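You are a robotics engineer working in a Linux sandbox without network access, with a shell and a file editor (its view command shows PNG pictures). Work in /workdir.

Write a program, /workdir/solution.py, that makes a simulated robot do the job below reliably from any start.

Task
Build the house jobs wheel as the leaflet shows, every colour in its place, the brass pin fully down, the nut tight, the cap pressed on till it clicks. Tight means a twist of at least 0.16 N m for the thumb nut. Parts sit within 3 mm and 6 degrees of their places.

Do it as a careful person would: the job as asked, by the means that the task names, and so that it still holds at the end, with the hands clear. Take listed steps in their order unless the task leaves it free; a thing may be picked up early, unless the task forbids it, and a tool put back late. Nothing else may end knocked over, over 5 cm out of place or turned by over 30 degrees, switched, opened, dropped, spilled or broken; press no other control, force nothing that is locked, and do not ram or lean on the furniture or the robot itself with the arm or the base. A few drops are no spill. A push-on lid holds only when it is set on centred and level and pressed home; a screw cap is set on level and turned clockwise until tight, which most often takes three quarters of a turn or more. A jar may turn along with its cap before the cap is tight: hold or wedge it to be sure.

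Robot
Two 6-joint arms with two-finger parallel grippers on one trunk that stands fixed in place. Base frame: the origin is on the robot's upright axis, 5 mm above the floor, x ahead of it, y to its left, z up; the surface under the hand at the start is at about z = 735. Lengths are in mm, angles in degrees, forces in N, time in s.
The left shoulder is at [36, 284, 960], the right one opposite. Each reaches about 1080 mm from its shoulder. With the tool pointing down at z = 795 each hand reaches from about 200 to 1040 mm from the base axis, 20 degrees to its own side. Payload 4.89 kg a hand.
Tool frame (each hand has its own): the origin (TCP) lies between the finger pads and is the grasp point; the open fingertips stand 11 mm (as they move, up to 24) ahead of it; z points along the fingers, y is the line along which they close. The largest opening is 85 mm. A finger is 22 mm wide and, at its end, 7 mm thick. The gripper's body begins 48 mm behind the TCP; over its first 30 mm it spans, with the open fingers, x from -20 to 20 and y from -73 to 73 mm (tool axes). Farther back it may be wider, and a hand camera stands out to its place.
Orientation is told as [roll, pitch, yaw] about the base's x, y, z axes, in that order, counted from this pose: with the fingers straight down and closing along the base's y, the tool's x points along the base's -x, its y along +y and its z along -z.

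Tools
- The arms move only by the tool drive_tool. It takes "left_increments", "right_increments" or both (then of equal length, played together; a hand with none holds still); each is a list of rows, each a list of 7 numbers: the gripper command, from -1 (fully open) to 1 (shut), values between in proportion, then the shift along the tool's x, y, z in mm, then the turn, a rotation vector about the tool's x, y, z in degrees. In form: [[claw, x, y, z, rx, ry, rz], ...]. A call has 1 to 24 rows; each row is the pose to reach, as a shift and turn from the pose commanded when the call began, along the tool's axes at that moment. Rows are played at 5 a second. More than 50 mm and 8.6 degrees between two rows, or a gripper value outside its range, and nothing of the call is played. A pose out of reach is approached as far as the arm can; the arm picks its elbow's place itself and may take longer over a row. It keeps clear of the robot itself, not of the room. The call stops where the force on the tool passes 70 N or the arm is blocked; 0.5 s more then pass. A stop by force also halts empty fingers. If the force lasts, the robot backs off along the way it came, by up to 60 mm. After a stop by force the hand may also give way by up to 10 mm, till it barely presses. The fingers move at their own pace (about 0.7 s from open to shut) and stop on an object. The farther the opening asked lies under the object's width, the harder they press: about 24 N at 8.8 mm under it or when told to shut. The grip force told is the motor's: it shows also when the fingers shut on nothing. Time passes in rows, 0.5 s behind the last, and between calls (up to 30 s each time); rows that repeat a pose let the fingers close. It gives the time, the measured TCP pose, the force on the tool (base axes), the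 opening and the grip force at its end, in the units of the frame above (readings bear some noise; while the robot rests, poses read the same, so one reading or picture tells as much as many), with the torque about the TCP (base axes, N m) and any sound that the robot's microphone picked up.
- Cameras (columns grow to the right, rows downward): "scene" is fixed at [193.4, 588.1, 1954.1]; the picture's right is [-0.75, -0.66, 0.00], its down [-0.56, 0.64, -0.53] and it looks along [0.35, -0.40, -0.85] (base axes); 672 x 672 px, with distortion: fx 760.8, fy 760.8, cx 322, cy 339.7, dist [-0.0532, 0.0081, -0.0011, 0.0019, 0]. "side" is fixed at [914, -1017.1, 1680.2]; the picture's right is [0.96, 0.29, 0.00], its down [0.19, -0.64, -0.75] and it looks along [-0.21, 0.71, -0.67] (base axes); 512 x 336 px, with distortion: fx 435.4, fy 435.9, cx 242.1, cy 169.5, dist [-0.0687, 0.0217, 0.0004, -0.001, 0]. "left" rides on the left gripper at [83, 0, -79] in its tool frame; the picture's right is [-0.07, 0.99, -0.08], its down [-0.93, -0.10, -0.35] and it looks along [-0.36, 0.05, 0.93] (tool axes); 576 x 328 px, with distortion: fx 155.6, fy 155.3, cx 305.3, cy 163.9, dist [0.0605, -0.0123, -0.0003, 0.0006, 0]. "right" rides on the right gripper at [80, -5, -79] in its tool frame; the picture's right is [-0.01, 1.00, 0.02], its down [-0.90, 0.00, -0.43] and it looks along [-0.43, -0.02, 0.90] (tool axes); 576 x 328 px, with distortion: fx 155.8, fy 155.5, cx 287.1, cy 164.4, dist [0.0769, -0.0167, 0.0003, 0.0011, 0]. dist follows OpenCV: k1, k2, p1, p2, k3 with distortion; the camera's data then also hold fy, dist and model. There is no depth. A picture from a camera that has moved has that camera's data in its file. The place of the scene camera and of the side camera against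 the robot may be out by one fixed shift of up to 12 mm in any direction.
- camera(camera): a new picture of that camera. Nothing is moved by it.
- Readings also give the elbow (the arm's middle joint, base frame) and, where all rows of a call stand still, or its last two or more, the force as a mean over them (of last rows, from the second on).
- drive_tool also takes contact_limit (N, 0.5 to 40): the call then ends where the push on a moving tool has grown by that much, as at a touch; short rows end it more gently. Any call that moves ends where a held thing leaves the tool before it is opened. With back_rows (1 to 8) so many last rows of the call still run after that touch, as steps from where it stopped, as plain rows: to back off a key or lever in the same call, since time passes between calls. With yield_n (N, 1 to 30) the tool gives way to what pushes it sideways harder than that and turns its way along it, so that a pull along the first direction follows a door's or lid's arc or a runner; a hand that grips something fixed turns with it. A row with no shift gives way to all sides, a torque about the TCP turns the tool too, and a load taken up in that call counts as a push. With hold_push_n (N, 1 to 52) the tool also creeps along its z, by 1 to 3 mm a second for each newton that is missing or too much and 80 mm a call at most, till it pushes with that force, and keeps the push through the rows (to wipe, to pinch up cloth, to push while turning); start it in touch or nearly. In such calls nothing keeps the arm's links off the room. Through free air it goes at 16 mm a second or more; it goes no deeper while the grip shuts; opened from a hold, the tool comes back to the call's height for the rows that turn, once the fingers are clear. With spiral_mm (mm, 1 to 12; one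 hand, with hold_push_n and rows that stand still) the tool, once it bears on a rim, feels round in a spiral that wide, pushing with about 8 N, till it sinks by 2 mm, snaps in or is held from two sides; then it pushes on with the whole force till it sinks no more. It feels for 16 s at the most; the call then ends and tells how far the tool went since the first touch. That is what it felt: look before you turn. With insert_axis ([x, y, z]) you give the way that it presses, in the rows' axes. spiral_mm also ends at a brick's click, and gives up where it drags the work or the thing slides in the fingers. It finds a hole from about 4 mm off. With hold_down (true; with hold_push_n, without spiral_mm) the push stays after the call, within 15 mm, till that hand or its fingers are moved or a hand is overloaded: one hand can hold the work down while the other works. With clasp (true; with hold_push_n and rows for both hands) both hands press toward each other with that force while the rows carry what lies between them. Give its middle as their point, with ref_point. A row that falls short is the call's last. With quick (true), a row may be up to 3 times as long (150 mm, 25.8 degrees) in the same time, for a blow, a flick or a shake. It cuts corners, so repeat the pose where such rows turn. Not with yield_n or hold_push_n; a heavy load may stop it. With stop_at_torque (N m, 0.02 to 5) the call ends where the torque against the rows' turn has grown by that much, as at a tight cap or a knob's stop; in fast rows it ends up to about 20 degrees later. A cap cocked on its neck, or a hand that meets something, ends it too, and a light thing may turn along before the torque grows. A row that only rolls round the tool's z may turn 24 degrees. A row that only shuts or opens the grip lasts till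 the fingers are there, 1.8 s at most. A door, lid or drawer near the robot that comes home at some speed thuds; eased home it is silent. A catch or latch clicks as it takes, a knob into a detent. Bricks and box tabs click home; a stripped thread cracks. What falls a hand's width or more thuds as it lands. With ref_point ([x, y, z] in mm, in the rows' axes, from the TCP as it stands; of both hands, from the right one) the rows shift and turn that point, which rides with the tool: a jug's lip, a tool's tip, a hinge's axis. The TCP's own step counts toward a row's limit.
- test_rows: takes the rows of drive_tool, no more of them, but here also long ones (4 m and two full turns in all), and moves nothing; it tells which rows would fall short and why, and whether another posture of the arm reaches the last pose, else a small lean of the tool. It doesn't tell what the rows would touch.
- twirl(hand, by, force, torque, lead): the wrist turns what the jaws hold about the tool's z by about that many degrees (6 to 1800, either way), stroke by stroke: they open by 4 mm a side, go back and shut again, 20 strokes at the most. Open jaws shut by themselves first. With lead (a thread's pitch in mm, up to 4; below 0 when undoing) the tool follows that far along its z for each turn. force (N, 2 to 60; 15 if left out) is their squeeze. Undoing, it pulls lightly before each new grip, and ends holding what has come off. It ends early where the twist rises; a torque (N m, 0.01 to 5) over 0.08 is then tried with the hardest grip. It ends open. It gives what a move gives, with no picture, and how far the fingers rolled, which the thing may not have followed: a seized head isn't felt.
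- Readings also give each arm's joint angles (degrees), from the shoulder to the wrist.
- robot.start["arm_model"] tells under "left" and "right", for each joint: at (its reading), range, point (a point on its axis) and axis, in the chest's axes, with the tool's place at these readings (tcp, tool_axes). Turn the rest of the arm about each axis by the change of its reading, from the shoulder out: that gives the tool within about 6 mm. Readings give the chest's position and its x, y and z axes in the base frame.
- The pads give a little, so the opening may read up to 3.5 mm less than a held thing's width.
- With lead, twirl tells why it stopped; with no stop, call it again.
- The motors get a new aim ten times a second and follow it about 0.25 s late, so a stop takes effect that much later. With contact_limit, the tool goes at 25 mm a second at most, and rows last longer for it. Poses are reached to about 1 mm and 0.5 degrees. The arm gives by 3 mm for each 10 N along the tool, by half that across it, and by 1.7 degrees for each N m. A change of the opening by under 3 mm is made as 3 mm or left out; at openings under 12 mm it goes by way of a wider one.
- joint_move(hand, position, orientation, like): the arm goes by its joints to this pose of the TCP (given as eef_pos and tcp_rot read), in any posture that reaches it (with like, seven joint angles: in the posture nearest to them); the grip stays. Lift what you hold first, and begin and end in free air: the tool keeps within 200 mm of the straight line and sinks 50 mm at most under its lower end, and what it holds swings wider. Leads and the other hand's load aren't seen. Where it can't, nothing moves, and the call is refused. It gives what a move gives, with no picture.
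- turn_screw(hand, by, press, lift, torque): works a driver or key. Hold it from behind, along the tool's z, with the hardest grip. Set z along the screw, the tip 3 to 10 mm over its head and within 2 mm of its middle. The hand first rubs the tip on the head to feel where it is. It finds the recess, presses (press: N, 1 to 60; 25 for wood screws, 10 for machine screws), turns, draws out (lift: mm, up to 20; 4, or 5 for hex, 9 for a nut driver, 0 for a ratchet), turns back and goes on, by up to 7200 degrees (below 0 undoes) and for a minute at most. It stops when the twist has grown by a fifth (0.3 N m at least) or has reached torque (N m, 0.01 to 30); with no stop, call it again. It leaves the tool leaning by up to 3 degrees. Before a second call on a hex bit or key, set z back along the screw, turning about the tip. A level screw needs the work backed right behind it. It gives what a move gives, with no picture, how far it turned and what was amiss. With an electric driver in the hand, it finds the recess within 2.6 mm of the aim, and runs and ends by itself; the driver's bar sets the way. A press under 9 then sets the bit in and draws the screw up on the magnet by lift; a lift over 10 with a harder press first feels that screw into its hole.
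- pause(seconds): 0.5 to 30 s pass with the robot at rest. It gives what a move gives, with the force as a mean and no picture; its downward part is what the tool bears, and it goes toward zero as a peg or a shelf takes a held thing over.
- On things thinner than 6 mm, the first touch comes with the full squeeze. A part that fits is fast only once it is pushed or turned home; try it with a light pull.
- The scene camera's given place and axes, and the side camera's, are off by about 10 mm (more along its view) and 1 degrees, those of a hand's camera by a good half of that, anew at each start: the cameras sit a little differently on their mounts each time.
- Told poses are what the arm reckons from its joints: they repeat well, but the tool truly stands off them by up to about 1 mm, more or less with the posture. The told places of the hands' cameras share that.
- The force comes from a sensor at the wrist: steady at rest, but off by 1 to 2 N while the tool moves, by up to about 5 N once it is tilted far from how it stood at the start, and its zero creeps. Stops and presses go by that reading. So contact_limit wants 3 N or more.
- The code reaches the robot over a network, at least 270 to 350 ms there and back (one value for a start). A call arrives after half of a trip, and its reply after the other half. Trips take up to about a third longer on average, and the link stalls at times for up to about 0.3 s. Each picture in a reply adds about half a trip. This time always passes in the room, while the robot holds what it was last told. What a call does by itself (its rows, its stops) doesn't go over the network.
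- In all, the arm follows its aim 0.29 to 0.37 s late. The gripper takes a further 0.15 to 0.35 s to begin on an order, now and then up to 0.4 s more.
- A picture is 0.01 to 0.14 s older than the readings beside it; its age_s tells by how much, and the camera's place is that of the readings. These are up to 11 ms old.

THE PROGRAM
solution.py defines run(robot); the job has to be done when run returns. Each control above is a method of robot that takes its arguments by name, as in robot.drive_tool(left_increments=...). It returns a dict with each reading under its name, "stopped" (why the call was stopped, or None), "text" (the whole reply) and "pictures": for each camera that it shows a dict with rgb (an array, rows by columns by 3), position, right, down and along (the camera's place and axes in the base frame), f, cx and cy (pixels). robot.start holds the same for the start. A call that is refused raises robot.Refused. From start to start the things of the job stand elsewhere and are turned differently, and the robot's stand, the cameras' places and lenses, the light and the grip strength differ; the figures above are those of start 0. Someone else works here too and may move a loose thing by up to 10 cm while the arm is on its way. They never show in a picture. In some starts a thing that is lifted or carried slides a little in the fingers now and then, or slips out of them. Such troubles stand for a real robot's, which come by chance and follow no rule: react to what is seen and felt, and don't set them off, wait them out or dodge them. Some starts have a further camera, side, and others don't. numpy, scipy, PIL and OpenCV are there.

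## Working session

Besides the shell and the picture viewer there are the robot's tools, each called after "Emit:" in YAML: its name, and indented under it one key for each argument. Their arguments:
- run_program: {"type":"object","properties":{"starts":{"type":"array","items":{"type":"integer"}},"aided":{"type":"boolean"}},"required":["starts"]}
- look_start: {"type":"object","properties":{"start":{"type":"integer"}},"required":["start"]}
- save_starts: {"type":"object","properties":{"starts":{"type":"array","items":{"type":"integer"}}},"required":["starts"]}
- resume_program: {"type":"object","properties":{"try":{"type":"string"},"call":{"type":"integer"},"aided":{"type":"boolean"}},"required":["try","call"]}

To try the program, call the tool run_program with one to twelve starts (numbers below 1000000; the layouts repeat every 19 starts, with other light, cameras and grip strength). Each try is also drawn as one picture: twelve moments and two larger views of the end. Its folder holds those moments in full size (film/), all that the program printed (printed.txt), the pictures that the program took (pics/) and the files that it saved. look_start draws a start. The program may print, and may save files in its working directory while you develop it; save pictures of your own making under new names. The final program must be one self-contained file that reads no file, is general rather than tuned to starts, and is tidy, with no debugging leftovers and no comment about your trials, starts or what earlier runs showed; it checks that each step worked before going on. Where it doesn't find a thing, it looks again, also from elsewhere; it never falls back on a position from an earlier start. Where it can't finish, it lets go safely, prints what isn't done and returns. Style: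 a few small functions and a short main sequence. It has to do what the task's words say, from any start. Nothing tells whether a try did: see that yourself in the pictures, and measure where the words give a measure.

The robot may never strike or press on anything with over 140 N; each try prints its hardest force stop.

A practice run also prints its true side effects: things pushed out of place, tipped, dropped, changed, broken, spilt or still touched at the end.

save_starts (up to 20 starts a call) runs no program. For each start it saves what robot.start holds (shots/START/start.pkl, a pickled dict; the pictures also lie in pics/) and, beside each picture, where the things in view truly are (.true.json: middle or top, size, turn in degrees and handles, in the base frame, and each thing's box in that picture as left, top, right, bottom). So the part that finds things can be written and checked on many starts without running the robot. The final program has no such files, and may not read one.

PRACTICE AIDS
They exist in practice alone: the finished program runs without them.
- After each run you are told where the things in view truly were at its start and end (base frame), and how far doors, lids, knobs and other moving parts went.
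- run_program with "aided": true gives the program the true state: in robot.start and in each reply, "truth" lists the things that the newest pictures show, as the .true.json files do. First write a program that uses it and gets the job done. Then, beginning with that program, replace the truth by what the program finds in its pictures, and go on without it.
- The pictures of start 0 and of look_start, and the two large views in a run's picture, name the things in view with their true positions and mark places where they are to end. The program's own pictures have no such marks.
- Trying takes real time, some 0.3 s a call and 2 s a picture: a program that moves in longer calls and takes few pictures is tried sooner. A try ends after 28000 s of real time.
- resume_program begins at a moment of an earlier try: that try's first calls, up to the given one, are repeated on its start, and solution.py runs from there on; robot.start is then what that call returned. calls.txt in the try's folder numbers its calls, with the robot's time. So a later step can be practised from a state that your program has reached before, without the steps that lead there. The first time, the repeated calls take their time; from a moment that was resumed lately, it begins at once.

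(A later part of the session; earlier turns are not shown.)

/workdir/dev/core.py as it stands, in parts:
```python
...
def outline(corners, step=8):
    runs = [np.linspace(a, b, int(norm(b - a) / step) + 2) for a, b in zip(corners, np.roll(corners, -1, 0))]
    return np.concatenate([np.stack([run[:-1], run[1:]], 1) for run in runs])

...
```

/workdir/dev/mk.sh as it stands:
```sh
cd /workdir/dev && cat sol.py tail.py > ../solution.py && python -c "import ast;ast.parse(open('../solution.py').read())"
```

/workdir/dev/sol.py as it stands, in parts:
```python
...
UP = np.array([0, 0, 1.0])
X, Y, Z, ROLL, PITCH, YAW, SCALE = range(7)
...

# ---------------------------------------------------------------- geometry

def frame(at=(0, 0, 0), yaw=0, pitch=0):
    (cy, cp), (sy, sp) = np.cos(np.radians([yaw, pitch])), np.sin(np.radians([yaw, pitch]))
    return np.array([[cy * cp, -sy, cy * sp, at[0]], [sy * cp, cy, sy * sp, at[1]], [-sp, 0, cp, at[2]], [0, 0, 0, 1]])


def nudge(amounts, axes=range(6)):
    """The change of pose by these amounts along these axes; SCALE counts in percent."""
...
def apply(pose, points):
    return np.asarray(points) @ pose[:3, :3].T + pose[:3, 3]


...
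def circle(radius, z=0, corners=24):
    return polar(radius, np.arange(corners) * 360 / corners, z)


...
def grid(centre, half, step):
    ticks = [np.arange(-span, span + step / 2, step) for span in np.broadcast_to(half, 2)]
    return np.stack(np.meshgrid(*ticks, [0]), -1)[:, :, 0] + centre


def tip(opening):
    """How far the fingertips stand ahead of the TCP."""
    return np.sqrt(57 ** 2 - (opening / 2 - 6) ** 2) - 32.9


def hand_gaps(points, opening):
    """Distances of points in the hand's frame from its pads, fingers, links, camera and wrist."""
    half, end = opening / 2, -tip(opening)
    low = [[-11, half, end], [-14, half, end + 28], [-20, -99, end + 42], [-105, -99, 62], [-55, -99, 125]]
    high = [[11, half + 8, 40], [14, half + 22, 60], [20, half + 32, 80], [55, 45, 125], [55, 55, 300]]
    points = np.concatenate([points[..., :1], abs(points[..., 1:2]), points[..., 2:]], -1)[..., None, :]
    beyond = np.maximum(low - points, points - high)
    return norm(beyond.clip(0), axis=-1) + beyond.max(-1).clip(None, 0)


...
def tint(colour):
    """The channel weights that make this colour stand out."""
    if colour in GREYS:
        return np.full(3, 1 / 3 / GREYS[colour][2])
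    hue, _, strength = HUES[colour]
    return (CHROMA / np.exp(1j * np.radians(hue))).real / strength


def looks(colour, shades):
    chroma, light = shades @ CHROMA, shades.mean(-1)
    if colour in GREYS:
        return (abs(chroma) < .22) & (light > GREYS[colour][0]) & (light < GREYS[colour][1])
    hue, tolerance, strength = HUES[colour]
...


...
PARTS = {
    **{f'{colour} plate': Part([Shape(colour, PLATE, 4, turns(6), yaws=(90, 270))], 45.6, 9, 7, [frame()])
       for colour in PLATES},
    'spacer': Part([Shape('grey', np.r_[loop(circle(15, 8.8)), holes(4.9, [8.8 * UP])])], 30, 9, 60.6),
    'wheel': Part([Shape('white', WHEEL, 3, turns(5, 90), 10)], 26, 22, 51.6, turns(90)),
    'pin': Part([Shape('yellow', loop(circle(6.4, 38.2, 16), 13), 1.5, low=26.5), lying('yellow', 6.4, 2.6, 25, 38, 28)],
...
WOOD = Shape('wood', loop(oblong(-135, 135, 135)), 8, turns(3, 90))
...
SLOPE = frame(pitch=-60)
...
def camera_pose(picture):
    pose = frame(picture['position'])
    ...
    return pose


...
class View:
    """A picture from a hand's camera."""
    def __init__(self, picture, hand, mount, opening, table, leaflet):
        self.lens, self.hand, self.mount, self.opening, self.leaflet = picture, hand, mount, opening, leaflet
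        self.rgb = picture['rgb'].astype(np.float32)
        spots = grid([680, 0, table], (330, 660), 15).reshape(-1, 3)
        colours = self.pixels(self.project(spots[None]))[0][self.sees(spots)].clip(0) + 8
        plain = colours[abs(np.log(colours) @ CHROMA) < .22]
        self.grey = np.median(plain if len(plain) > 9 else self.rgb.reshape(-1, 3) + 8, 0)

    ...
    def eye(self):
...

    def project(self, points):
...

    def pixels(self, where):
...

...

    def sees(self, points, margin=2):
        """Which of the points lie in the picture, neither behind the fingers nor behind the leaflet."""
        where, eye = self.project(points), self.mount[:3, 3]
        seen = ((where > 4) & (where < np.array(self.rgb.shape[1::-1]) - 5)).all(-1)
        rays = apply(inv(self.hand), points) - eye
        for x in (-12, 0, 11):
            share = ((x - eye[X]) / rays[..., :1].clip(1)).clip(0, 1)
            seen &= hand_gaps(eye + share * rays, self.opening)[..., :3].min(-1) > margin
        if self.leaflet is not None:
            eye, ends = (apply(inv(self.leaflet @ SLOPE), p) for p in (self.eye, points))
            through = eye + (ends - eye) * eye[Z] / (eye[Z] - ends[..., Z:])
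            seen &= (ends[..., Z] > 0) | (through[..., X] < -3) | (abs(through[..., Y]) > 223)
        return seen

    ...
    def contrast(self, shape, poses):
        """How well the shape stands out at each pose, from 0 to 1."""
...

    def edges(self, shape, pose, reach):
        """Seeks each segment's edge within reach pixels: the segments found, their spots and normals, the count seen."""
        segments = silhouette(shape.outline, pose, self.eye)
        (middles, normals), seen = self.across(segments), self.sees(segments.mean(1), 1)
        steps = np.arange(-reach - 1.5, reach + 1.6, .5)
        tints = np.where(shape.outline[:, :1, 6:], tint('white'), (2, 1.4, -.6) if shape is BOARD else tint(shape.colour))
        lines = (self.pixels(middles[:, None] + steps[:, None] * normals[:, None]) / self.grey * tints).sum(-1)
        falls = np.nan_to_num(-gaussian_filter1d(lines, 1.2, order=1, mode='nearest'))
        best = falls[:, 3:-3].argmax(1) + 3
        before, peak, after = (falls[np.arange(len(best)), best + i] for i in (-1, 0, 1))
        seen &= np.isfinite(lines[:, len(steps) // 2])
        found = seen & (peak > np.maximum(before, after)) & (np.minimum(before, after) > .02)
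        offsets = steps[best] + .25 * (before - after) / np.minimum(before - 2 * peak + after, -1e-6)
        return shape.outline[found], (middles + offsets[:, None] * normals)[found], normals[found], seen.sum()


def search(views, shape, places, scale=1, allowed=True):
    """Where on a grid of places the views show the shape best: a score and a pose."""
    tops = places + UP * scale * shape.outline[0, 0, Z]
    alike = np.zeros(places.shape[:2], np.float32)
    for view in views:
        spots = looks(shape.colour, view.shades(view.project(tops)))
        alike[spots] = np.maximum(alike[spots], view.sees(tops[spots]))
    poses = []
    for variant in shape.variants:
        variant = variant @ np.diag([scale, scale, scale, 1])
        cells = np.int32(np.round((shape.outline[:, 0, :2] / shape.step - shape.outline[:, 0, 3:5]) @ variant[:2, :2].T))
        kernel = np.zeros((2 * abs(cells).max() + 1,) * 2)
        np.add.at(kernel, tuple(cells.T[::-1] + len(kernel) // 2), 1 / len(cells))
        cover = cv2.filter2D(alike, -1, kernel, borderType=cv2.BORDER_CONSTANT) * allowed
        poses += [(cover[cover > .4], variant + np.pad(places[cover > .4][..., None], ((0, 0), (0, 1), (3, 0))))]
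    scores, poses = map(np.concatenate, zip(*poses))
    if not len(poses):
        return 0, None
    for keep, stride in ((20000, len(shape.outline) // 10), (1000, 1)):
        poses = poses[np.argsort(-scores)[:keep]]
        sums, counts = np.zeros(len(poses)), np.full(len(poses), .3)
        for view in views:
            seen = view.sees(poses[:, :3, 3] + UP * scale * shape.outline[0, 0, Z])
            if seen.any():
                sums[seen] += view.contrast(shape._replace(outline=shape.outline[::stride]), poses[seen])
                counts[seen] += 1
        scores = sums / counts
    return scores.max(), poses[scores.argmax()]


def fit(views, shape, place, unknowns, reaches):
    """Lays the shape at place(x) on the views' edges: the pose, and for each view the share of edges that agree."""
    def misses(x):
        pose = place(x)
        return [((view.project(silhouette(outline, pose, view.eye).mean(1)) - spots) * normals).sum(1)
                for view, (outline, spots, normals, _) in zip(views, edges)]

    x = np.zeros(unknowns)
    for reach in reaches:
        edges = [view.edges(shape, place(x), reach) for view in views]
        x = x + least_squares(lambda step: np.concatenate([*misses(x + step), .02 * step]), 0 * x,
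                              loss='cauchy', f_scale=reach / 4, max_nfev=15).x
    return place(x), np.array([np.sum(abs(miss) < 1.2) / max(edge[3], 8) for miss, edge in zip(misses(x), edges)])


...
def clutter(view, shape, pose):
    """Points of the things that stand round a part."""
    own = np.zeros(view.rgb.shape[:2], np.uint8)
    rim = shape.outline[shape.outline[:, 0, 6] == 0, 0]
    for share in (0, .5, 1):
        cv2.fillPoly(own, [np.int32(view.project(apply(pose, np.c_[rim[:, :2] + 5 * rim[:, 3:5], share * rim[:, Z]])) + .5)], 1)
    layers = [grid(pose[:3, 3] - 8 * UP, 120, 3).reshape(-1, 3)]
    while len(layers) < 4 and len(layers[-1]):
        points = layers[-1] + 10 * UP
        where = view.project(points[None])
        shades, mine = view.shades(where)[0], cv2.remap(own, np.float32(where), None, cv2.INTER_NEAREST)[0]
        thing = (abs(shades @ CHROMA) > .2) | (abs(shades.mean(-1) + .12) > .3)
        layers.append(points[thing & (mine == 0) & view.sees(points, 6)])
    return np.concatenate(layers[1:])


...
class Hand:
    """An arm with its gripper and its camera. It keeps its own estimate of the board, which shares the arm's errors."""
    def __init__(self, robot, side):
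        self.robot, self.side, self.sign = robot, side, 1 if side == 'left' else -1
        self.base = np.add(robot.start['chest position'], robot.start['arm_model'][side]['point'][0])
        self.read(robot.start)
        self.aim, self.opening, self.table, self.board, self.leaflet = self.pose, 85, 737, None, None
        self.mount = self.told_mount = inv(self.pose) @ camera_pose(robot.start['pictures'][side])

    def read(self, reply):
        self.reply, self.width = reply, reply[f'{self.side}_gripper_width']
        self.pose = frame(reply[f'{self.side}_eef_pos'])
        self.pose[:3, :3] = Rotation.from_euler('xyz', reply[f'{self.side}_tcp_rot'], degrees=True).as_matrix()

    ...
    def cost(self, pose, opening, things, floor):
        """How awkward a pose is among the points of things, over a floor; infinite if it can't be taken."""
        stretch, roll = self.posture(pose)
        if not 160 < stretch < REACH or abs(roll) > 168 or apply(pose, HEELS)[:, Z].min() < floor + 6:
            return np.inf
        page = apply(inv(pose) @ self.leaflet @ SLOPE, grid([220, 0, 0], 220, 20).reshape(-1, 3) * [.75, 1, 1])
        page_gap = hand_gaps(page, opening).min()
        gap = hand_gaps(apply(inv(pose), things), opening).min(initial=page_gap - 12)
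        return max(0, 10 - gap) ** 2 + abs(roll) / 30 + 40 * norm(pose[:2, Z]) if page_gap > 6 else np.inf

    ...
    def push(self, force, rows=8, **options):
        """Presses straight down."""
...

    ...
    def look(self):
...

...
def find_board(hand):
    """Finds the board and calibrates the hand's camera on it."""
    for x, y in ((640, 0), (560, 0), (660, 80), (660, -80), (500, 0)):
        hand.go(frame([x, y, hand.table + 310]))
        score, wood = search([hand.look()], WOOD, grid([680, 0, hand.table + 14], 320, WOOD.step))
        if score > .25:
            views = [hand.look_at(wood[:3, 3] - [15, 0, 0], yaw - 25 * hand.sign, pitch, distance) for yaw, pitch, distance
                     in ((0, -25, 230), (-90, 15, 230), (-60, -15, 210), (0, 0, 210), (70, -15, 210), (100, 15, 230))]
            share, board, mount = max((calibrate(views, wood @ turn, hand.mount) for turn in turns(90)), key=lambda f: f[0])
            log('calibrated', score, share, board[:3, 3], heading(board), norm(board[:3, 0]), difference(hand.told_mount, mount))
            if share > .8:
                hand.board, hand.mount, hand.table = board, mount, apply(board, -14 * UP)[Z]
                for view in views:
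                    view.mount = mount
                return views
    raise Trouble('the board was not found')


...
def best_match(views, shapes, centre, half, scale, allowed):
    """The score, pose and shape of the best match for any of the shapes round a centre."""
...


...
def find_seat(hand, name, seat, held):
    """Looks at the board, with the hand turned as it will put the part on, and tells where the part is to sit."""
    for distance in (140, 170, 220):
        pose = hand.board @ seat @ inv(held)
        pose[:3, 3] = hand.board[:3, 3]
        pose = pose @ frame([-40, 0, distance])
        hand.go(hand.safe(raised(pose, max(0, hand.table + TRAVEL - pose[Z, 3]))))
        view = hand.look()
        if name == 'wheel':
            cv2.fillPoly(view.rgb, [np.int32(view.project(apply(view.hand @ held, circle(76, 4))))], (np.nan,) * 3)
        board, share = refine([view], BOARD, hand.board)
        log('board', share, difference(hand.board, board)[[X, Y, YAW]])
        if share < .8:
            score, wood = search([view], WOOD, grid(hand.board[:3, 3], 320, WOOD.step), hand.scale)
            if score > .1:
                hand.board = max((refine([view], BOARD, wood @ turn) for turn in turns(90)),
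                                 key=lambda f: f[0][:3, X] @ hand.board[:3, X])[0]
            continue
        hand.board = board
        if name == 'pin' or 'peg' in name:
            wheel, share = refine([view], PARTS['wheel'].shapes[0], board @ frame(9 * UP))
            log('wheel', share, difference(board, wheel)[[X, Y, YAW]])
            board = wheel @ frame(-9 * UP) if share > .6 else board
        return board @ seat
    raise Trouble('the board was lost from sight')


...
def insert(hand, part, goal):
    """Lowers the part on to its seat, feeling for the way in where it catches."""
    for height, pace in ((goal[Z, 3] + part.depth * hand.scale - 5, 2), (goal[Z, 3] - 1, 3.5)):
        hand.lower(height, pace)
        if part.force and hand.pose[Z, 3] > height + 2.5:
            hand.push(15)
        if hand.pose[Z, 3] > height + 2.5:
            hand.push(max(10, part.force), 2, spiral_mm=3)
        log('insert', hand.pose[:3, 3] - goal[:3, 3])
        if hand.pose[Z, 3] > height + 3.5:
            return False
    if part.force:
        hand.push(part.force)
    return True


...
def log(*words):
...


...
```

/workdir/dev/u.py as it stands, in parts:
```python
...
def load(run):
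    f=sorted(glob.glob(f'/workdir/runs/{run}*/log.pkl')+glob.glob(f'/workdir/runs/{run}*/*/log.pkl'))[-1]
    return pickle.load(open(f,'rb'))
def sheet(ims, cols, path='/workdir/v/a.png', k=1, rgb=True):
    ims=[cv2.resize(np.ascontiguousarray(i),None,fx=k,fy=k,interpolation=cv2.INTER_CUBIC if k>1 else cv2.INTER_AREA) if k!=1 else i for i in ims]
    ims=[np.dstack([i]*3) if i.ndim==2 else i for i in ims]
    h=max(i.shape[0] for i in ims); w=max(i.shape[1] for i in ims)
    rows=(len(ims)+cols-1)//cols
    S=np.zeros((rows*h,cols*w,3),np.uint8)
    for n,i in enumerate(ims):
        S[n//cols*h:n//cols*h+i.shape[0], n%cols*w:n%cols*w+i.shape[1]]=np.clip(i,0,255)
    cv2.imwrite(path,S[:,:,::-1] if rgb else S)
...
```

Emit:
run_program:
  starts: [0,21,23]
  aided: true

```text
start 0: the program ran to its end; ended at 466 s after 225 calls; force stops 0; side effects: none; picture: runs/009_start0/film.png
truly, at the start (base frame, mm): jobs board middle [678.0, 77.0, 770.0], turned -93.0 degrees; dishes plate middle [443.0, 299.0, 739.0], turned -14.0 degrees; bins plate middle [707.0, 303.0, 739.0], turned 90.0 degrees; hob plate middle [606.0, 319.0, 739.0], turned -57.0 degrees; alarms plate middle [846.0, 365.0, 739.0], turned 82.0 degrees; spacer middle [799.0, -405.0, 739.0], turned -133.0 degrees; rota wheel middle [731.0, -204.0, 745.0], turned -67.0 degrees; washer middle [412.0, -228.0, 737.0], turned -10.0 degrees; room peg middle [738.0, -440.0, 751.0], turned 155.0 degrees; room peg middle [808.0, -320.0, 751.0], turned 13.0 degrees; room peg middle [512.0, -233.0, 751.0], turned -98.0 degrees; room peg middle [472.0, -53.0, 751.0], turned 7.0 degrees; stop pin middle [751.0, -341.0, 753.0], turned -9.0 degrees; thumb nut middle [570.0, -451.0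, 741.0], turned -104.0 degrees; end cap middle [917.0, -342.0, 742.0], turned 11.0 degrees; peg holder middle [602.0, -276.0, 743.0], turned -74.0 degrees
truly, at the end (base frame, mm): jobs board middle [681.0, 77.0, 770.0], turned -95.0 degrees; dishes plate middle [754.0, 72.0, 752.0], turned -95.0 degrees; bins plate middle [659.0, -9.0, 752.0], turned 175.0 degrees; hob plate middle [580.0, 86.0, 752.0], turned 85.0 degrees; alarms plate middle [674.0, 166.0, 752.0], turned -5.0 degrees; spacer middle [799.0, -405.0, 739.0], turned -133.0 degrees; rota wheel middle [731.0, -204.0, 745.0], turned -67.0 degrees; washer middle [412.0, -228.0, 737.0], turned -10.0 degrees; room peg middle [738.0, -440.0, 751.0], turned 155.0 degrees; room peg middle [808.0, -320.0, 751.0], turned 13.0 degrees; room peg middle [512.0, -233.0, 751.0], turned -98.0 degrees; room peg middle [472.0, -53.0, 751.0], turned 7.0 degrees; stop pin middle [751.0, -341.0, 753.0], turned -9.0 degrees; thumb nut middle [570.0, -451.0, 741.0], turned -104.0 degrees; end cap middle [917.0, -342.0, 742.0], turned 11.0 degrees; peg holder middle [602.0, -276.0, 743.0], turned -74.0 degrees
Not done: spacer, wheel, pin, washer, nut, cap, blue peg, green peg, yellow peg, red peg (the spacer was not found).
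real 372 clock 466.2 troubles 0 spirals 1

start 21: the program ran to its end; ended at 465 s after 230 calls; force stops 0; side effects: none; picture: runs/009_start21/film.png
truly, at the start (base frame, mm): jobs board middle [685.0, -27.0, 779.0], turned -77.0 degrees; dishes plate middle [734.0, 252.0, 747.0], turned -84.0 degrees; bins plate middle [622.0, 220.0, 747.0], turned -92.0 degrees; hob plate middle [838.0, 328.0, 747.0], turned -97.0 degrees; alarms plate middle [449.0, 108.0, 747.0], turned -167.0 degrees; spacer middle [899.0, -393.0, 747.0], turned -82.0 degrees; rota wheel middle [772.0, -303.0, 753.0], turned -80.0 degrees; washer middle [682.0, -474.0, 745.0], turned -169.0 degrees; room peg middle [417.0, -285.0, 759.0], turned 11.0 degrees; room peg middle [415.0, -97.0, 759.0], turned 173.0 degrees; room peg middle [811.0, -412.0, 759.0], turned 17.0 degrees; room peg middle [767.0, -465.0, 759.0], turned 161.0 degrees; stop pin middle [644.0, -368.0, 761.0], turned -29.0 degrees; thumb nut middle [450.0, -153.0, 750.0], turned 129.0 degrees; end cap middle [633.0, -278.0, 750.0], turned -48.0 degrees; peg holder middle [529.0, -354.0, 751.0], turned -89.0 degrees
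truly, at the end (base frame, mm): jobs board middle [687.0, -26.0, 779.0], turned -80.0 degrees; dishes plate middle [760.0, -14.0, 761.0], turned -80.0 degrees; bins plate middle [687.0, -116.0, 761.0], turned -170.0 degrees; hob plate middle [585.0, -43.0, 761.0], turned 100.0 degrees; alarms plate middle [657.0, 60.0, 761.0], turned 10.0 degrees; spacer middle [899.0, -393.0, 747.0], turned -82.0 degrees; rota wheel middle [772.0, -303.0, 753.0], turned -80.0 degrees; washer middle [682.0, -474.0, 745.0], turned -169.0 degrees; room peg middle [417.0, -285.0, 759.0], turned 11.0 degrees; room peg middle [415.0, -97.0, 759.0], turned 173.0 degrees; room peg middle [811.0, -412.0, 759.0], turned 17.0 degrees; room peg middle [767.0, -465.0, 759.0], turned 161.0 degrees; stop pin middle [644.0, -368.0, 761.0], turned -29.0 degrees; thumb nut middle [450.0, -153.0, 750.0], turned 129.0 degrees; end cap middle [633.0, -278.0, 750.0], turned -48.0 degrees; peg holder middle [529.0, -354.0, 751.0], turned -89.0 degrees
Not done: spacer, wheel, pin, washer, nut, cap, blue peg, green peg, yellow peg, red peg (the spacer was not found).
real 330 clock 464.5 troubles 1 spirals 1

start 23: the program ran to its end; ended at 496 s after 236 calls; force stops 0; side effects: none; picture: runs/009_start23/film.png
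truly, at the start (base frame, mm): jobs board middle [663.0, 57.0, 784.0], turned -104.0 degrees; alarms plate middle [752.0, 381.0, 752.0], turned 81.0 degrees; bins plate middle [906.0, 368.0, 752.0], turned 10.0 degrees; hob plate middle [504.0, 311.0, 752.0], turned -91.0 degrees; dishes plate middle [632.0, 353.0, 752.0], turned 75.0 degrees; spacer middle [748.0, -476.0, 752.0], turned 109.0 degrees; rota wheel middle [703.0, -197.0, 758.0], turned -95.0 degrees; washer middle [639.0, -303.0, 750.0], turned -176.0 degrees; room peg middle [452.0, -40.0, 764.0], turned 44.0 degrees; room peg middle [853.0, -355.0, 764.0], turned -174.0 degrees; room peg middle [432.0, -296.0, 764.0], turned 21.0 degrees; room peg middle [781.0, -318.0, 764.0], turned 106.0 degrees; stop pin middle [902.0, -330.0, 766.0], turned -127.0 degrees; thumb nut middle [989.0, -246.0, 755.0], turned -1.0 degrees; end cap middle [715.0, -318.0, 755.0], turned 125.0 degrees; peg holder middle [532.0, -222.0, 757.0], turned -102.0 degrees
truly, at the end (base frame, mm): jobs board middle [659.0, 59.0, 784.0], turned -105.0 degrees; alarms plate middle [731.0, 40.0, 766.0], turned -106.0 degrees; bins plate middle [622.0, -22.0, 766.0], turned 164.0 degrees; hob plate middle [561.0, 87.0, 766.0], turned 75.0 degrees; dishes plate middle [670.0, 148.0, 766.0], turned -15.0 degrees; spacer middle [748.0, -476.0, 752.0], turned 109.0 degrees; rota wheel middle [703.0, -197.0, 758.0], turned -95.0 degrees; washer middle [639.0, -303.0, 750.0], turned -176.0 degrees; room peg middle [452.0, -40.0, 764.0], turned 44.0 degrees; room peg middle [853.0, -355.0, 764.0], turned -174.0 degrees; room peg middle [432.0, -296.0, 764.0], turned 21.0 degrees; room peg middle [781.0, -318.0, 764.0], turned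 106.0 degrees; stop pin middle [902.0, -330.0, 766.0], turned -127.0 degrees; thumb nut middle [989.0, -246.0, 755.0], turned -1.0 degrees; end cap middle [715.0, -318.0, 755.0], turned 125.0 degrees; peg holder middle [532.0, -222.0, 757.0], turned -102.0 degrees
Not done: spacer, wheel, pin, washer, nut, cap, blue peg, green peg, yellow peg, red peg (the spacer was not found).
real 365 clock 496.2 troubles 1 spirals 1
```

```bash
cd /workdir; cut -c1-200 runs/009_start0/log.txt | head -n 75; grep -h -B7 -A3 TROUBLE runs/009_start2*/log.txt | cut -c1-200; grep -h -B3 -A3 spiral runs/009_start2*/log.txt | cut -c1-230
```

```text
  15    27 calibrated 0.62 0.99 [663.72  77.57 747.42] -2.91 0.95 [ 8.92 -1.06 14.22 -0.17  0.31  0.23]
  19    40 leaflet 0.38 [0.81 0.97 0.76 0.82 0.83 0.62 0.78] [874.77  35.08 737.67] 6.58 407.89 [0.54]
  19    40 drawing [0.64 0.37 1.09 0.05] 0.21 (teal purple orange black)
  19    40 drawing [0.04 0.12 0.03 0.03] 2.45 (yellow red green blue)
  24    49 leaflet 0.71 [0.95] [875.25  29.53 737.67] 6.61 418.57 [0.97]
  24    49 drawing [0.63 0.38 1.07 0.06] 0.24 (teal purple orange black)
  24    49 drawing [0.51 0.79 0.79 0.33] 0.21 (blue red yellow green)
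  53    98 calibrated 0.38 0.99 [663.79  78.04 747.8 ] -2.86 0.95 [ 0.7  -3.7  -9.17  0.18  0.54 -0.35]
  67   120 ===== teal plate
  69   124 seek teal plate 0.56 [446. 308.] 0.53 [445.5 307.9] [1.] 
  69   124 plan 3.08 (0.55 270 0) (345.74 0 0.00)
  71   127 close [1. 1.] [ 0.03 -0.31 -0.34  0.    0.    0.  ]
  71   127   truth-part [-0.51 -0.3   0.25] [443.0, 299.0, 739.0] yaw -14.00 tilt 0 [[678.0, 77.0, -93.0]]
  73   132     > l {'contact_limit': 4} [446.3, 308.0, 757.1] F [0.0, -0.1, 0.5] Tz 0.00 w 55.30 
  75   135 in hand [1.] [ 1.18 -0.36  0.29] [ 0.34  1.13 -0.  ] 43.20
  77   140 board [0.93] [-0.15 -0.25  0.02]
  78   140 in hand [0.9] [ 1.04 -0.51  0.2 ] [ 0.48  0.99 -0.  ] 43.20
  80   143 in hand [1.] [0.21 0.15 0.14] [-0.14  0.2   0.  ] 43.20
  80   143   truth-held [-1.32  0.46 -0.27] [751.0, 74.0, 766.0] yaw -93.00 tilt 0 [[678.0, 77.0, -93.0]]
  82   147     > l {'contact_limit': 4} [759.8, 72.9, 771.8] F [0.0, -0.4, 0.0] Tz -0.02 w 43.20 
  82   147 insert [-0.01 -0.07  1.17]
  83   148     > l {'contact_limit': 4} [759.8, 72.5, 770.8] F [-0.2, -0.2, 0.9] Tz -0.02 w 43.20 stopped in row 1 (left hand): CONTACT
  83   148 insert [-0.01 -0.47  0.17]
  86   152 sits [0.94] [ 0.33  0.02 -0.06]
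  86   152   truth-part [-0.96  0.56 -0.08] [751.0, 74.0, 752.0] yaw -93.00 tilt 0 [[678.0, 77.0, -93.0]]
  86   152 ===== purple plate
  88   159 seek purple plate 0.62 [834. 364.] 0.55 [836.74 366.03] [1.] 
  88   159 plan 2.83 (2.56 270 0) (442.30 0 0.00)
  90   165 close [1. 1.] [ 0.03 -0.54  0.1   0.    0.   -0.08]
  90   165   truth-part [ 0.44 -0.39  0.25] [846.0, 365.0, 739.0] yaw 82.00 tilt 0 [[678.0, 77.0, -93.0]]
  92   170     > l {'contact_limit': 4} [836.8, 366.6, 758.0] F [0.2, -0.1, 0.4] Tz -0.01 w 55.30 
  94   173 in hand [1.] [ 1.3  -0.56  0.15] [ 0.53  1.24 -0.  ] 43.20
  96   178 board [0.89] [ 0.29  0.06 -0.03]
  97   178 in hand [0.9] [ 1.21 -0.39  0.18] [ 0.37  1.15 -0.  ] 43.20
  99   181 in hand [1.] [0.04 0.   0.06] [-0.    0.04 -0.  ] 43.20
  99   181   truth-held [-0.58 -1.66  0.09] [668.0, 165.0, 767.0] yaw -3.00 tilt 0 [[678.0, 77.0, -93.0]]
 101   185     > l {'contact_limit': 4} [668.8, 174.2, 772.5] F [0.0, -0.5, 0.3] Tz 0.01 w 43.20 
 101   185 insert [0.44 0.35 1.17]
 102   186     > l {'contact_limit': 4} [669.0, 174.4, 771.3] F [-0.1, -0.6, 0.6] Tz 0.01 w 43.20 stopped in row 1 (left hand): CONTACT
 102   186 insert [ 0.64  0.55 -0.03]
 105   190 sits [0.95] [ 0.34 -0.02 -0.01]
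 105   190   truth-part [-0.35 -0.18 -0.08] [668.0, 166.0, 752.0] yaw -3.00 tilt 0 [[678.0, 77.0, -93.0]]
 105   190 ===== orange plate
 107   195 seek orange plate 0.54 [614. 324.] 0.53 [614.63 324.36] [1.] 
 107   195 plan 5.63 (2.01 270 0) (302.97 0 0.00)
 109   199 close [1. 1.] [ 0.05 -0.06 -0.02  0.    0.   -0.04]
 109   199   truth-part [-1.27 -0.53  0.25] [606.0, 319.0, 739.0] yaw -57.00 tilt 0 [[678.0, 77.0, -93.0]]
 111   204     > l {'contact_limit': 4} [614.3, 324.2, 757.3] F [0.1, -0.1, 0.8] Tz 0.00 w 55.30 
 113   207 in hand [1.] [1.26 0.04 0.64] [-0.04  1.2   0.  ] 43.20
 116   214 board [0.93] [ 0.03  0.43 -0.03]
 117   214 in hand [0.93] [ 1.36 -0.34  0.51] [0.32 1.3  0.  ] 43.20
 119   218 in hand [1.] [-0.03  0.18 -0.07] [-0.18 -0.03  0.  ] 43.20
 119   218   truth-held [ 1.01 -0.59 -0.3 ] [577.0, 82.0, 766.0] yaw 87.00 tilt 0 [[678.0, 77.0, -93.0]]
 121   221     > l {'contact_limit': 4} [568.3, 83.0, 776.9] F [0.5, 0.3, -0.5] Tz 0.00 w 43.20 stopped in row 4 (left hand): CONTACT
 122   239     > l {'hold_push_n': 10, 'spiral_mm': 3} [571.3, 87.9, 770.1] F [-7.8, 3.1, 7.3] Tz 0.21 w 43.20 the left tool went since the first touch: [2.8, 4.8, -0.7]
 122   239 insert [ 3.21  5.12 -0.63]
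 123   240     > l {'contact_limit': 4} [571.6, 87.6, 770.1] F [-6.0, 2.8, 9.1] Tz 0.04 w 43.20 
 123   240 insert [ 3.51  4.82 -0.63]
 126   245 sits [0.98] [-3.62 -4.55 -2.51]
 126   245   truth-part [ 4.34  3.25 -0.08] [580.0, 86.0, 752.0] yaw 85.00 tilt 0 [[681.0, 77.0, -95.0]]
 126   245 ===== black plate
 128   251 seek black plate 0.65 [698. 304.] 0.62 [697.23 302.71] [0.97] 
 128   251 plan 3.81 (2.97 270 0) (-89.92 0 0.00)
 130   256 close [0.97 0.9 ] [-0.16  0.02 -0.26  0.    0.   -0.  ]
 130   256   truth-part [0.79 0.23 0.25] [707.0, 303.0, 739.0] yaw 90.00 tilt 0 [[681.0, 77.0, -95.0]]
 132   261     > l {'contact_limit': 4} [697.2, 302.7, 757.4] F [0.2, 0.2, 0.6] Tz 0.00 w 55.30 
 134   263 in hand [0.93] [1.16 0.84 0.27] [ 0.8 -1.1  0. ] 43.20
 136   268 board [0.89] [ 2.78  0.15 -2.  ]
 137   268 in hand [0.86] [1.1  0.85 0.31] [ 0.81 -1.04  0.  ] 43.20
 139   272 in hand [1.] [ 0.01 -0.02 -0.04] [-0.02 -0.01  0.  ] 43.20
 139   272   truth-held [-0.52  0.55 -0.16] [659.0, -9.0, 767.0] yaw 175.00 tilt 0 [[681.0, 77.0, -95.0]]
 141   275     > l {'contact_limit': 4} [657.8, -17.4, 771.8] F [0.2, -0.3, 0.3] Tz -0.01 w 43.20 
 141   275 insert [0.34 0.2  0.97]
 142   277     > l {'contact_limit': 4} [658.0, -17.3, 770.9] F [-0.9, 0.9, 3.8] Tz 0.00 w 43.20 
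 142   277 insert [0.54 0.3  0.07]
 124   240 seek black plate 0.57 [634. 220.] 0.56 [632.   219.66] [1.] 
 124   240 plan 4.58 (2.83 270 0) (88.03 0 0.00)
 126   245 close [1.   0.98] [ 0.23  0.12 -0.78  0.    0.    0.17]
 126   245   truth-part [-1.12  0.09  0.02] [622.0, 220.0, 747.0] yaw -92.00 tilt 0 [[687.0, -29.0, -80.0]]
 128   250     > l {'contact_limit': 4} [631.9, 219.6, 765.8] F [0.1, 0.1, 0.3] Tz 0.00 w 56.30 
 130   252 in hand [1.] [1.21 0.19 0.02] [ 0.18 -1.17  0.  ] 44.40
 131   254     > l {} [632.7, 219.7, 892.5] F [0.0, -0.2, -0.2] Tz 0.00 w 23.10 stopped in row 4 (left hand): the held thing left the tool; the commanded pose is now the measured one
 131   254 TROUBLE the left arm was held up
 133   258     > l {'contact_limit': 4} [632.0, 219.0, 775.5] F [0.4, -0.7, 1.3] Tz -0.01 w 0.00 stopped in row 6 (left hand): CONTACT
 134   260 ===== black plate
 136   266 seek black plate 0.57 [634. 220.] 0.55 [629.95 218.17] [1.] 
--
  84   159 seek teal plate 0.56 [622. 356.] 0.55 [623.07 355.5 ] [1.] 
  84   159 plan 2.34 (2.29 270 0) (435.14 0 0.00)
  86   164 close [1.   0.98] [-0.09 -0.28 -0.1   0.    0.   -0.05]
  86   164   truth-part [ 0.11 -0.4   0.63] [632.0, 353.0, 752.0] yaw 75.00 tilt 0 [[663.0, 57.0, -104.0]]
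  88   169     > l {'contact_limit': 4} [623.9, 355.5, 770.0] F [0.2, 0.3, 0.3] Tz 0.00 w 56.00 
  90   172 in hand [0.94] [ 1.38 -0.59  0.08] [0.57 1.33 0.  ] 44.00
  91   174     > l {} [619.4, 278.3, 897.8] F [0.7, 0.6, 0.0] Tz -0.01 w 0.00 heard: thud | stopped in row 8 (left hand): the held thing left the tool; the commanded pose is now the measured one
  91   174 TROUBLE the left arm was held up
  92   177 ===== teal plate
  94   181 seek teal plate 0.56 [622. 356.] 0.56 [624.42 303.54] [0.98] 
  96   183 plan 1.77 (1.71 270 0) (412.51 0 0.00)
  75   135 in hand [0.97] [ 0.89 -0.36 -1.05] [0.35 0.86 0.  ] 44.40
  75   135   truth-held [ 0.01 -0.57 -0.41] [759.0, -10.0, 775.0] yaw -77.00 tilt 0 [[685.0, -27.0, -77.0]]
  77   139     > l {'contact_limit': 4} [767.5, -7.8, 786.4] F [0.1, -0.5, -0.2] Tz -0.01 w 44.40 stopped in row 5 (left hand): CONTACT
  78   151     > l {'hold_push_n': 10, 'spiral_mm': 3} [770.1, -15.5, 778.5] F [7.9, -0.8, 5.7] Tz -0.28 w 44.40 the left tool went since the first touch: [2.5, -7.5, -1.2]
  78   151 insert [ 2.21 -8.1  -1.14]
  79   152     > l {'contact_limit': 4} [770.1, -15.4, 778.4] F [7.6, -0.6, 6.0] Tz -0.24 w 44.40 
  79   152 insert [ 2.21 -8.   -1.24]
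--
 127   241 in hand [0.9] [-0.01 -0.01  0.09] [-0.01  0.01 -0.  ] 44.00
 127   241   truth-held [1.32 0.02 0.85] [563.0, 82.0, 780.0] yaw 77.00 tilt 0 [[663.0, 57.0, -104.0]]
 129   245     > l {'contact_limit': 4} [554.7, 83.1, 790.8] F [-0.1, -0.3, -0.3] Tz -0.01 w 44.00 stopped in row 5 (left hand): CONTACT
 130   255     > l {'hold_push_n': 10, 'spiral_mm': 3} [552.4, 88.7, 783.5] F [-0.4, 0.4, 1.6] Tz -0.06 w 44.00 the left tool went since the first touch: [-2.4, 5.8, -0.9] | stopped in row 2 (left hand): it sank and bears again, o
 130   255 insert [-1.58  5.18 -1.04]
 131   256     > l {'contact_limit': 4} [552.3, 88.7, 783.5] F [0.1, 0.5, -0.1] Tz 0.01 w 44.00 
 131   256 insert [-1.68  5.18 -1.04]
```

```bash
cd /workdir && ls runs/009_start0; grep -h 'seek spacer' runs/009_start*/log.txt | head -n 14; grep -h -A12 'seek teal plate 0.56 .622' runs/009_start23/log.txt | tail -n 8|cut -c1-200; sed -n 5,20p runs/009_start21/log.txt | cut -c1-200
```

```text
calls.pkl
calls.txt
film
film.png
log.txt
pics
printed.txt
solution.py
 147   290 seek spacer 0.40 [1024.  248.] 0.35 [1025.86  248.13] [0.41] 
 149   299 seek spacer 0.29 [920. 236.] 0.38 [1071.17  325.04] [0.35] 
 151   308 seek spacer 0.33 [1066.  368.] 0.31 [1060.69  464.58] [0.31] 
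 183   364 seek spacer 0.31 [1034.  596.] 0.30 [961.45 764.99] [0.44] 
 185   374 seek spacer 0.28 [920. 240.] 0.39 [1070.91  328.46] [0.41] 
 187   383 seek spacer 0.41 [1024.  252.] 0.36 [1026.02  251.17] [0.34] 
 219   440 seek spacer 0.35 [1024.  246.] 0.37 [1026.77  249.76] [0.5] 
 221   450 seek spacer 0.36 [1064.  380.] 0.28 [1064.  380.] 0 
 223   460 seek spacer 0.27 [912. 234.] 0.45 [1071.67  322.54] [0.48] 
 156   306 seek spacer 0.26 [1082.  634.] 0.30 [1013.97  666.9 ] [0.38] 
 158   316 seek spacer 0.38 [1042.  152.] 0.38 [1044.02  146.22] [0.41] 
 160   324 seek spacer 0.25 [1078.  250.] 0.25 [1078.  250.] 0 
 192   380 seek spacer 0.29 [1118.  330.] 0.24 [1118.  330.] 0 
 224   439 seek spacer 0.26 [1080.  336.] 0.26 [1080.  336.] 0 
 102   194 in hand [1.] [ 1.43 -0.21  0.02] [ 0.2   1.38 -0.  ] 44.00
 104   199 board [0.86] [ 0.8  -0.3  -0.01]
 105   199 in hand [0.87] [ 1.36 -0.32 -0.08] [ 0.3   1.31 -0.  ] 44.00
 107   202 in hand [0.97] [0.09 0.07 0.12] [-0.07  0.09 -0.  ] 44.00
 107   202   truth-held [-1.22 -1.48  0.46] [670.0, 146.0, 780.0] yaw -13.00 tilt 0 [[663.0, 57.0, -104.0]]
 109   206     > l {'contact_limit': 4} [673.3, 154.8, 785.9] F [0.0, 0.3, 0.1] Tz 0.01 w 44.00 
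 109   206 insert [0.41 0.35 1.76]
 110   207     > l {'contact_limit': 4} [673.4, 154.8, 784.0] F [-0.1, 0.4, 1.0] Tz 0.00 w 44.00 
  48    88 calibrated 0.72 0.99 [670.95 -30.06 756.24] 12.64 0.97 [ 4.   -0.38 -0.47 -0.06  0.01  0.33]
  62   110 ===== teal plate
  64   115 seek teal plate 0.53 [746. 252.] 0.54 [744.3  253.12] [1.] 
  64   115 plan 4.53 (2.69 270 0) (275.90 0 0.00)
  66   120 close [1. 1.] [ 0.21  0.04 -0.97  0.    0.   -0.01]
  66   120   truth-part [-1.39 -0.41  0.02] [734.0, 252.0, 747.0] yaw -84.00 tilt 0 [[685.0, -27.0, -77.0]]
  68   125     > l {'contact_limit': 4} [745.0, 253.6, 765.9] F [0.1, -0.4, 0.6] Tz -0.01 w 56.30 
  70   128 in hand [1.] [ 1.21 -0.24 -0.52] [0.23 1.18 0.  ] 44.40
  72   131 board [0.92] [-0.02  0.71 -0.  ]
  73   131 in hand [0.63] [ 0.8  -0.65 -0.81] [0.63 0.78 0.  ] 44.40
  75   135 in hand [0.97] [ 0.89 -0.36 -1.05] [0.35 0.86 0.  ] 44.40
  75   135   truth-held [ 0.01 -0.57 -0.41] [759.0, -10.0, 775.0] yaw -77.00 tilt 0 [[685.0, -27.0, -77.0]]
  77   139     > l {'contact_limit': 4} [767.5, -7.8, 786.4] F [0.1, -0.5, -0.2] Tz -0.01 w 44.40 stopped in row 5 (left hand): CONTACT
  78   151     > l {'hold_push_n': 10, 'spiral_mm': 3} [770.1, -15.5, 778.5] F [7.9, -0.8, 5.7] Tz -0.28 w 44.40 the left tool went since the first touch: [2.5, -7.5, -1.2]
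  78   151 insert [ 2.21 -8.1  -1.14]
  79   152     > l {'contact_limit': 4} [770.1, -15.4, 778.4] F [7.6, -0.6, 6.0] Tz -0.24 w 44.40 
```

```bash
cd /workdir/dev && cat > ed.py <<'E'
class Ed:
    def __init__(s,f='/workdir/dev/sol.py'): s.f=f; s.s=open(f).read()
    def r(s,a,b):
        assert s.s.count(a)==1,(s.s.count(a),a); s.s=s.s.replace(a,b)
    def span(s,a,b,new):
        assert s.s.count(a)==1,(s.s.count(a),a); i=s.s.index(a); j=s.s.index(b,i+1); s.s=s.s[:i]+new+s.s[j:]
    def w(s): open(s.f,'w').write(s.s)
E
python - <<'E'
from ed import Ed
e=Ed()
e.span("def hand_gaps","# ------",'''def hand_boxes(opening):
    """The lowest and the highest corners of boxes round one half of a hand: pad, finger, links, camera and wrist."""
    half, end = opening / 2, -tip(opening)
    return np.array([[[-11, half, end], [-14, half, end + 28], [-20, -9, end + 42], [-105, -9, 62], [-55, -9, 125]],
                     [[11, half + 8, 40], [14, half + 22, 60], [20, half + 32, 80], [55, 45, 125], [55, 55, 300]]])


def room(pose, opening, points):
    """How far a hand at this pose stays from the nearest of the points."""
    (low, high), local = hand_boxes(opening), apply(inv(pose), points)[:, None]
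    local[..., Y] = abs(local[..., Y])
    beyond = np.maximum(low - local, local - high)
    return (norm(beyond.clip(0), axis=-1) + beyond.max(-1).clip(None, 0)).min(initial=np.inf)


''')
e.span("        page = apply(inv(pose) @ self.leaflet","        return max(0, 10",'''        page_gap = room(pose, opening, apply(self.leaflet @ SLOPE, grid([165, 0, 0], (165, 220), 22).reshape(-1, 3)))
        gap = min(room(pose, opening, things), page_gap - 12)
''')
e.r('''        self.lens, self.hand, self.mount, self.opening, self.leaflet = picture, hand, mount, opening, leaflet
        self.rgb = picture['rgb'].astype(np.float32)
''','''        self.lens, self.hand, self.mount, self.leaflet = picture, hand, mount, leaflet
        self.rgb = picture['rgb'].astype(np.float32)
        self.clear = np.pad(np.ones(np.subtract(self.rgb.shape[:2], 8), np.uint8), 4)
        for low, high, side in ((*box, side) for box in zip(*hand_boxes(opening)[:, :3]) for side in (1, -1)):
            self.hide(apply(hand, np.array(list(product(*zip(low - 1, high + 1)))) * [1, side, 1]))
''')
e.span("    def sees(self","        if self.leaflet is not None",'''    def hide(self, corners):
        cv2.fillConvexPoly(self.clear, cv2.convexHull(np.int32(self.project(corners).round())), 0)

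    def sees(self, points):
        """Which of the points lie in the picture, neither behind the fingers nor behind the leaflet."""
        where = np.int32(self.project(points).round().clip(0, np.subtract(self.clear.shape[::-1], 1)))
        seen = self.clear[where[..., 1], where[..., 0]] > 0
''')
e.r("self.sees(segments.mean(1), 1)","self.sees(segments.mean(1))")
e.r("view.sees(points, 6)","view.sees(points) & view.sees(points + 12 * view.hand[:3, X])")
e.r("cv2.fillPoly(view.rgb, [np.int32(view.project(apply(view.hand @ held, circle(76, 4))))], (np.nan,) * 3)","view.hide(apply(view.hand @ held, circle(78, 4)))")
e.span("def search(","def fit(",'''def candidates(views, shape, places, scale, allowed):
    """Rough scores and poses on a grid of places, from how the shape's top face shows in the views laid together."""
    tops = places + UP * scale * shape.outline[0, 0, Z]
    alike, strength, count = np.zeros((3, *places.shape[:2]), np.float32)
    for view in views:
        near = np.ix_(abs(tops[:, 0, Y] - view.eye[Y]) < 420, abs(tops[0, :, X] - view.eye[X]) < 420)
        if tops[near].size:
            shades, seen = np.nan_to_num(view.shades(view.project(tops[near]))), view.sees(tops[near])
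            alike[near] = np.maximum(alike[near], seen & looks(shape.colour, shades))
            strength[near] += seen * np.tanh(shades @ tint(shape.colour))
            count[near] += seen
    for variant in shape.variants:
        variant = variant @ np.diag([scale, scale, scale, 1])
        rim, normals = shape.outline[:, 0, :2] / shape.step, shape.outline[:, 0, 3:5]
        cells = np.int32(np.round([rim - normals, rim + normals] @ variant[:2, :2].T))
        inner, outer = kernels = np.zeros((2, *[2 * abs(cells).max() + 1] * 2))
        for kernel, ring in zip(kernels, cells):
            np.add.at(kernel, tuple(ring.T[::-1] + len(kernel) // 2), 1 / len(ring))
        cover = cv2.filter2D(alike, -1, inner, borderType=cv2.BORDER_CONSTANT) * allowed
        scores = cover * cv2.filter2D(strength / count.clip(1), -1, inner - outer, borderType=cv2.BORDER_CONSTANT)
        likely = (cover > .4) & (scores > .05)
        yield scores[likely], variant + np.pad(places[likely][..., None], ((0, 0), (0, 1), (3, 0)))


def search(views, shape, places, scale=1, allowed=True):
    """Where on a grid of places the views show the shape best: a score and a pose."""
    scores, poses = map(np.concatenate, zip(*candidates(views, shape, places, scale, allowed)))
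    if not len(poses):
        return 0, None
    for keep, stride in ((10000, len(shape.outline) // 12), (1000, 1)):
        poses = poses[np.argsort(-scores)[:keep]]
        sums, counts = np.zeros(len(poses)), np.full(len(poses), .3)
        for view in views:
            tops = poses[:, :3, 3] + UP * scale * shape.outline[0, 0, Z]
            seen = view.sees(tops) & (norm(tops - view.eye, axis=1) < 520)
            if seen.any():
                sums[seen] += view.contrast(shape._replace(outline=shape.outline[::stride]), poses[seen])
                counts[seen] += 1
        scores = sums / counts
    return scores.max(), poses[scores.argmax()]


''')
e.r('''        if part.force and hand.pose[Z, 3] > height + 2.5:
            hand.push(15)
''','''        if hand.pose[Z, 3] > height + 2.5:
            hand.push(15 if part.force else 7, 5)
''')
e.r('''            score, wood = search([hand.look()], WOOD, grid([680, 0, hand.table + 14], 320, WOOD.step))
'''.replace("            score","        score"),'''        score, wood = search([hand.look()], WOOD, grid([680, 0, hand.table + 14], 320, WOOD.step))
''')
e.r('''            share, board, mount = max((calibrate''','''            wood = search(views, WOOD, grid(wood[:3, 3], 320, WOOD.step))[1]
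            share, board, mount = max((calibrate''')
e.r("        return 0, None\n","        return 0, frame(places.mean((0, 1)))\n")
e.w()
E
cat > rp.py <<'E'
import sys,pickle,importlib.util,numpy as np,cv2,glob,time,re
np.set_printoptions(precision=2,suppress=True,linewidth=170)
import sol
from sol import *
from u import sheet
class Run:
    """views of a recorded run, with the calibration redone offline"""
    def __init__(s,name):
        s.dir=glob.glob('/workdir/runs/'+name)[0]; s.start,s.calls=pickle.load(open(s.dir+'/calls.pkl','rb')); s.log=open(s.dir+'/log.txt').read().split('\n')
        s.hands={d:Hand(s,d) for d in('left','right')}; num=lambda l:[float(x) for x in re.findall(r'-?\d+\.?\d*',l)]
        for l in s.log:
            if ' calibrated ' in l:
                x=num(l); h=s.hands[s.calls[int(x[0])-1][1]['camera']]
                if x[3]>.8: h.board=frame(x[4:7],x[7])@nudge([100*x[8]-100],[SCALE]); h.mount=h.told_mount@nudge(x[9:15]); h.table=x[6]-14*x[8]
            if ' leaflet 0' in l:
                x=num(l)[-6:]
                for h in s.hands.values(): h.leaflet=frame(x[:3],x[3])@nudge([x[4]/4.4-100],[SCALE])
    def pics(s,a=1,b=9999): return [i+1 for i,c in enumerate(s.calls) if c[0]=='camera' and a<=i+1<=b]
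    def view(s,n):
        name,k,r=s.calls[n-1]; side=k['camera']; h=s.hands[side]; p=dict(r['pictures'][side]); p['rgb']=cv2.imdecode(p['rgb'],1)
        w=[c[2][side+'_gripper_width'] for c in s.calls[:n] if c[0]!='camera'][-1]
        v=View(p,camera_pose(p)@inv(h.told_mount),h.mount,w,h.table,h.leaflet); v.truth=r.get('truth'); v.h=h; v.n=n; return v
    def sheet(s,ns,cols=3,k=.9,path='/workdir/v/a.png'):
        ims=[]
        for n in ns:
            im=s.view(n).rgb.astype(np.uint8); cv2.putText(im,str(n),(3,16),0,.6,(255,255,0),2); ims.append(im)
        sheet(ims,cols,path,k)
def show(v,seg,half=None,size=220,text=''):
    uv=v.project(seg); c=(uv.min((0,1))+uv.max((0,1)))/2; half=half or np.ptp(uv,axis=(0,1)).max()*.75+4
    s=size/2/half; g=(np.arange(size)-size/2)/s
    im=np.nan_to_num(v.pixels(np.stack(np.meshgrid(g,g),-1)+c)).clip(0,255).astype(np.uint8)
    for m,ok in zip((uv.mean(1)-c)*s+size/2,v.sees(seg.mean(1))): cv2.circle(im,tuple(np.round(m).astype(int).tolist()),1,(255,0,255) if ok else (0,120,255),-1)
    cv2.putText(im,text,(3,14),0,.42,(255,255,0),1); return im
E
cat > t17.py <<'E'
from rp import *
for r in('009_start0','009_start23'):
    R=Run(r); V=[R.view(n) for n in R.pics(25,38)+R.pics(54,67)]; h=R.hands['right']
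    for n,p in PARTS.items():
        t=time.time(); s,P,sh=best_match(V,p.shapes,[690,0,h.table],(440,760),h.scale,lambda p:True); print(n,round(s,2),P[:2,3],sh is p.shapes[0],round(time.time()-t,1))
sheet([v.rgb*(.5+.5*v.clear[...,None])+(1-v.clear[...,None])*np.array([60,0,0]) for v in [R.view(n) for n in R.pics(55,75)]],3)
E
OMP_NUM_THREADS=1 python t17.py; sed -i "s/heading(board), norm(board\[:3, 0\]), diff/heading(board), '%.4f' % norm(board[:3, 0]), diff/" sol.py; sh mk.sh
```

```text
teal plate 0.56 [446. 308.] True 1.1
black plate 0.64 [698. 304.] True 1.3
orange plate 0.57 [614. 324.] True 1.3
purple plate 0.64 [834. 364.] True 1.0
spacer 0.91 [ 800. -406.] True 1.0
wheel 0.86 [ 730. -205.] True 1.0
pin 0.75 [ 751.  -341.5] True 3.0
washer 0.89 [ 412. -228.] True 0.9
nut 0.63 [ 570. -450.] True 0.6
cap 0.88 [ 914.5 -341.5] True 1.4
blue peg 0.59 [ 738. -440.] True 2.3
green peg 0.67 [ 808. -320.] True 2.0
yellow peg 0.75 [ 512. -234.] True 2.5
red peg 0.71 [472. -54.] True 2.2
teal plate 0.56 [622. 352.] True 1.1
black plate 0.59 [902. 376.] True 1.2
orange plate 0.67 [514. 308.] True 1.2
purple plate 0.6 [742. 380.] True 1.0
spacer 0.87 [ 746. -478.] True 0.8
wheel 0.88 [ 703. -199.] True 0.9
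pin 0.65 [ 902.5 -331. ] True 2.7
washer 0.94 [ 638. -304.] True 0.7
nut 0.53 [ 988. -246.] True 0.7
cap 0.87 [ 713.5 -319. ] True 1.3
blue peg 0.64 [452. -40.] True 2.2
green peg 0.64 [ 854. -354.] True 1.8
yellow peg 0.73 [ 430. -296.] True 2.3
red peg 0.65 [ 780. -320.] True 2.2
```

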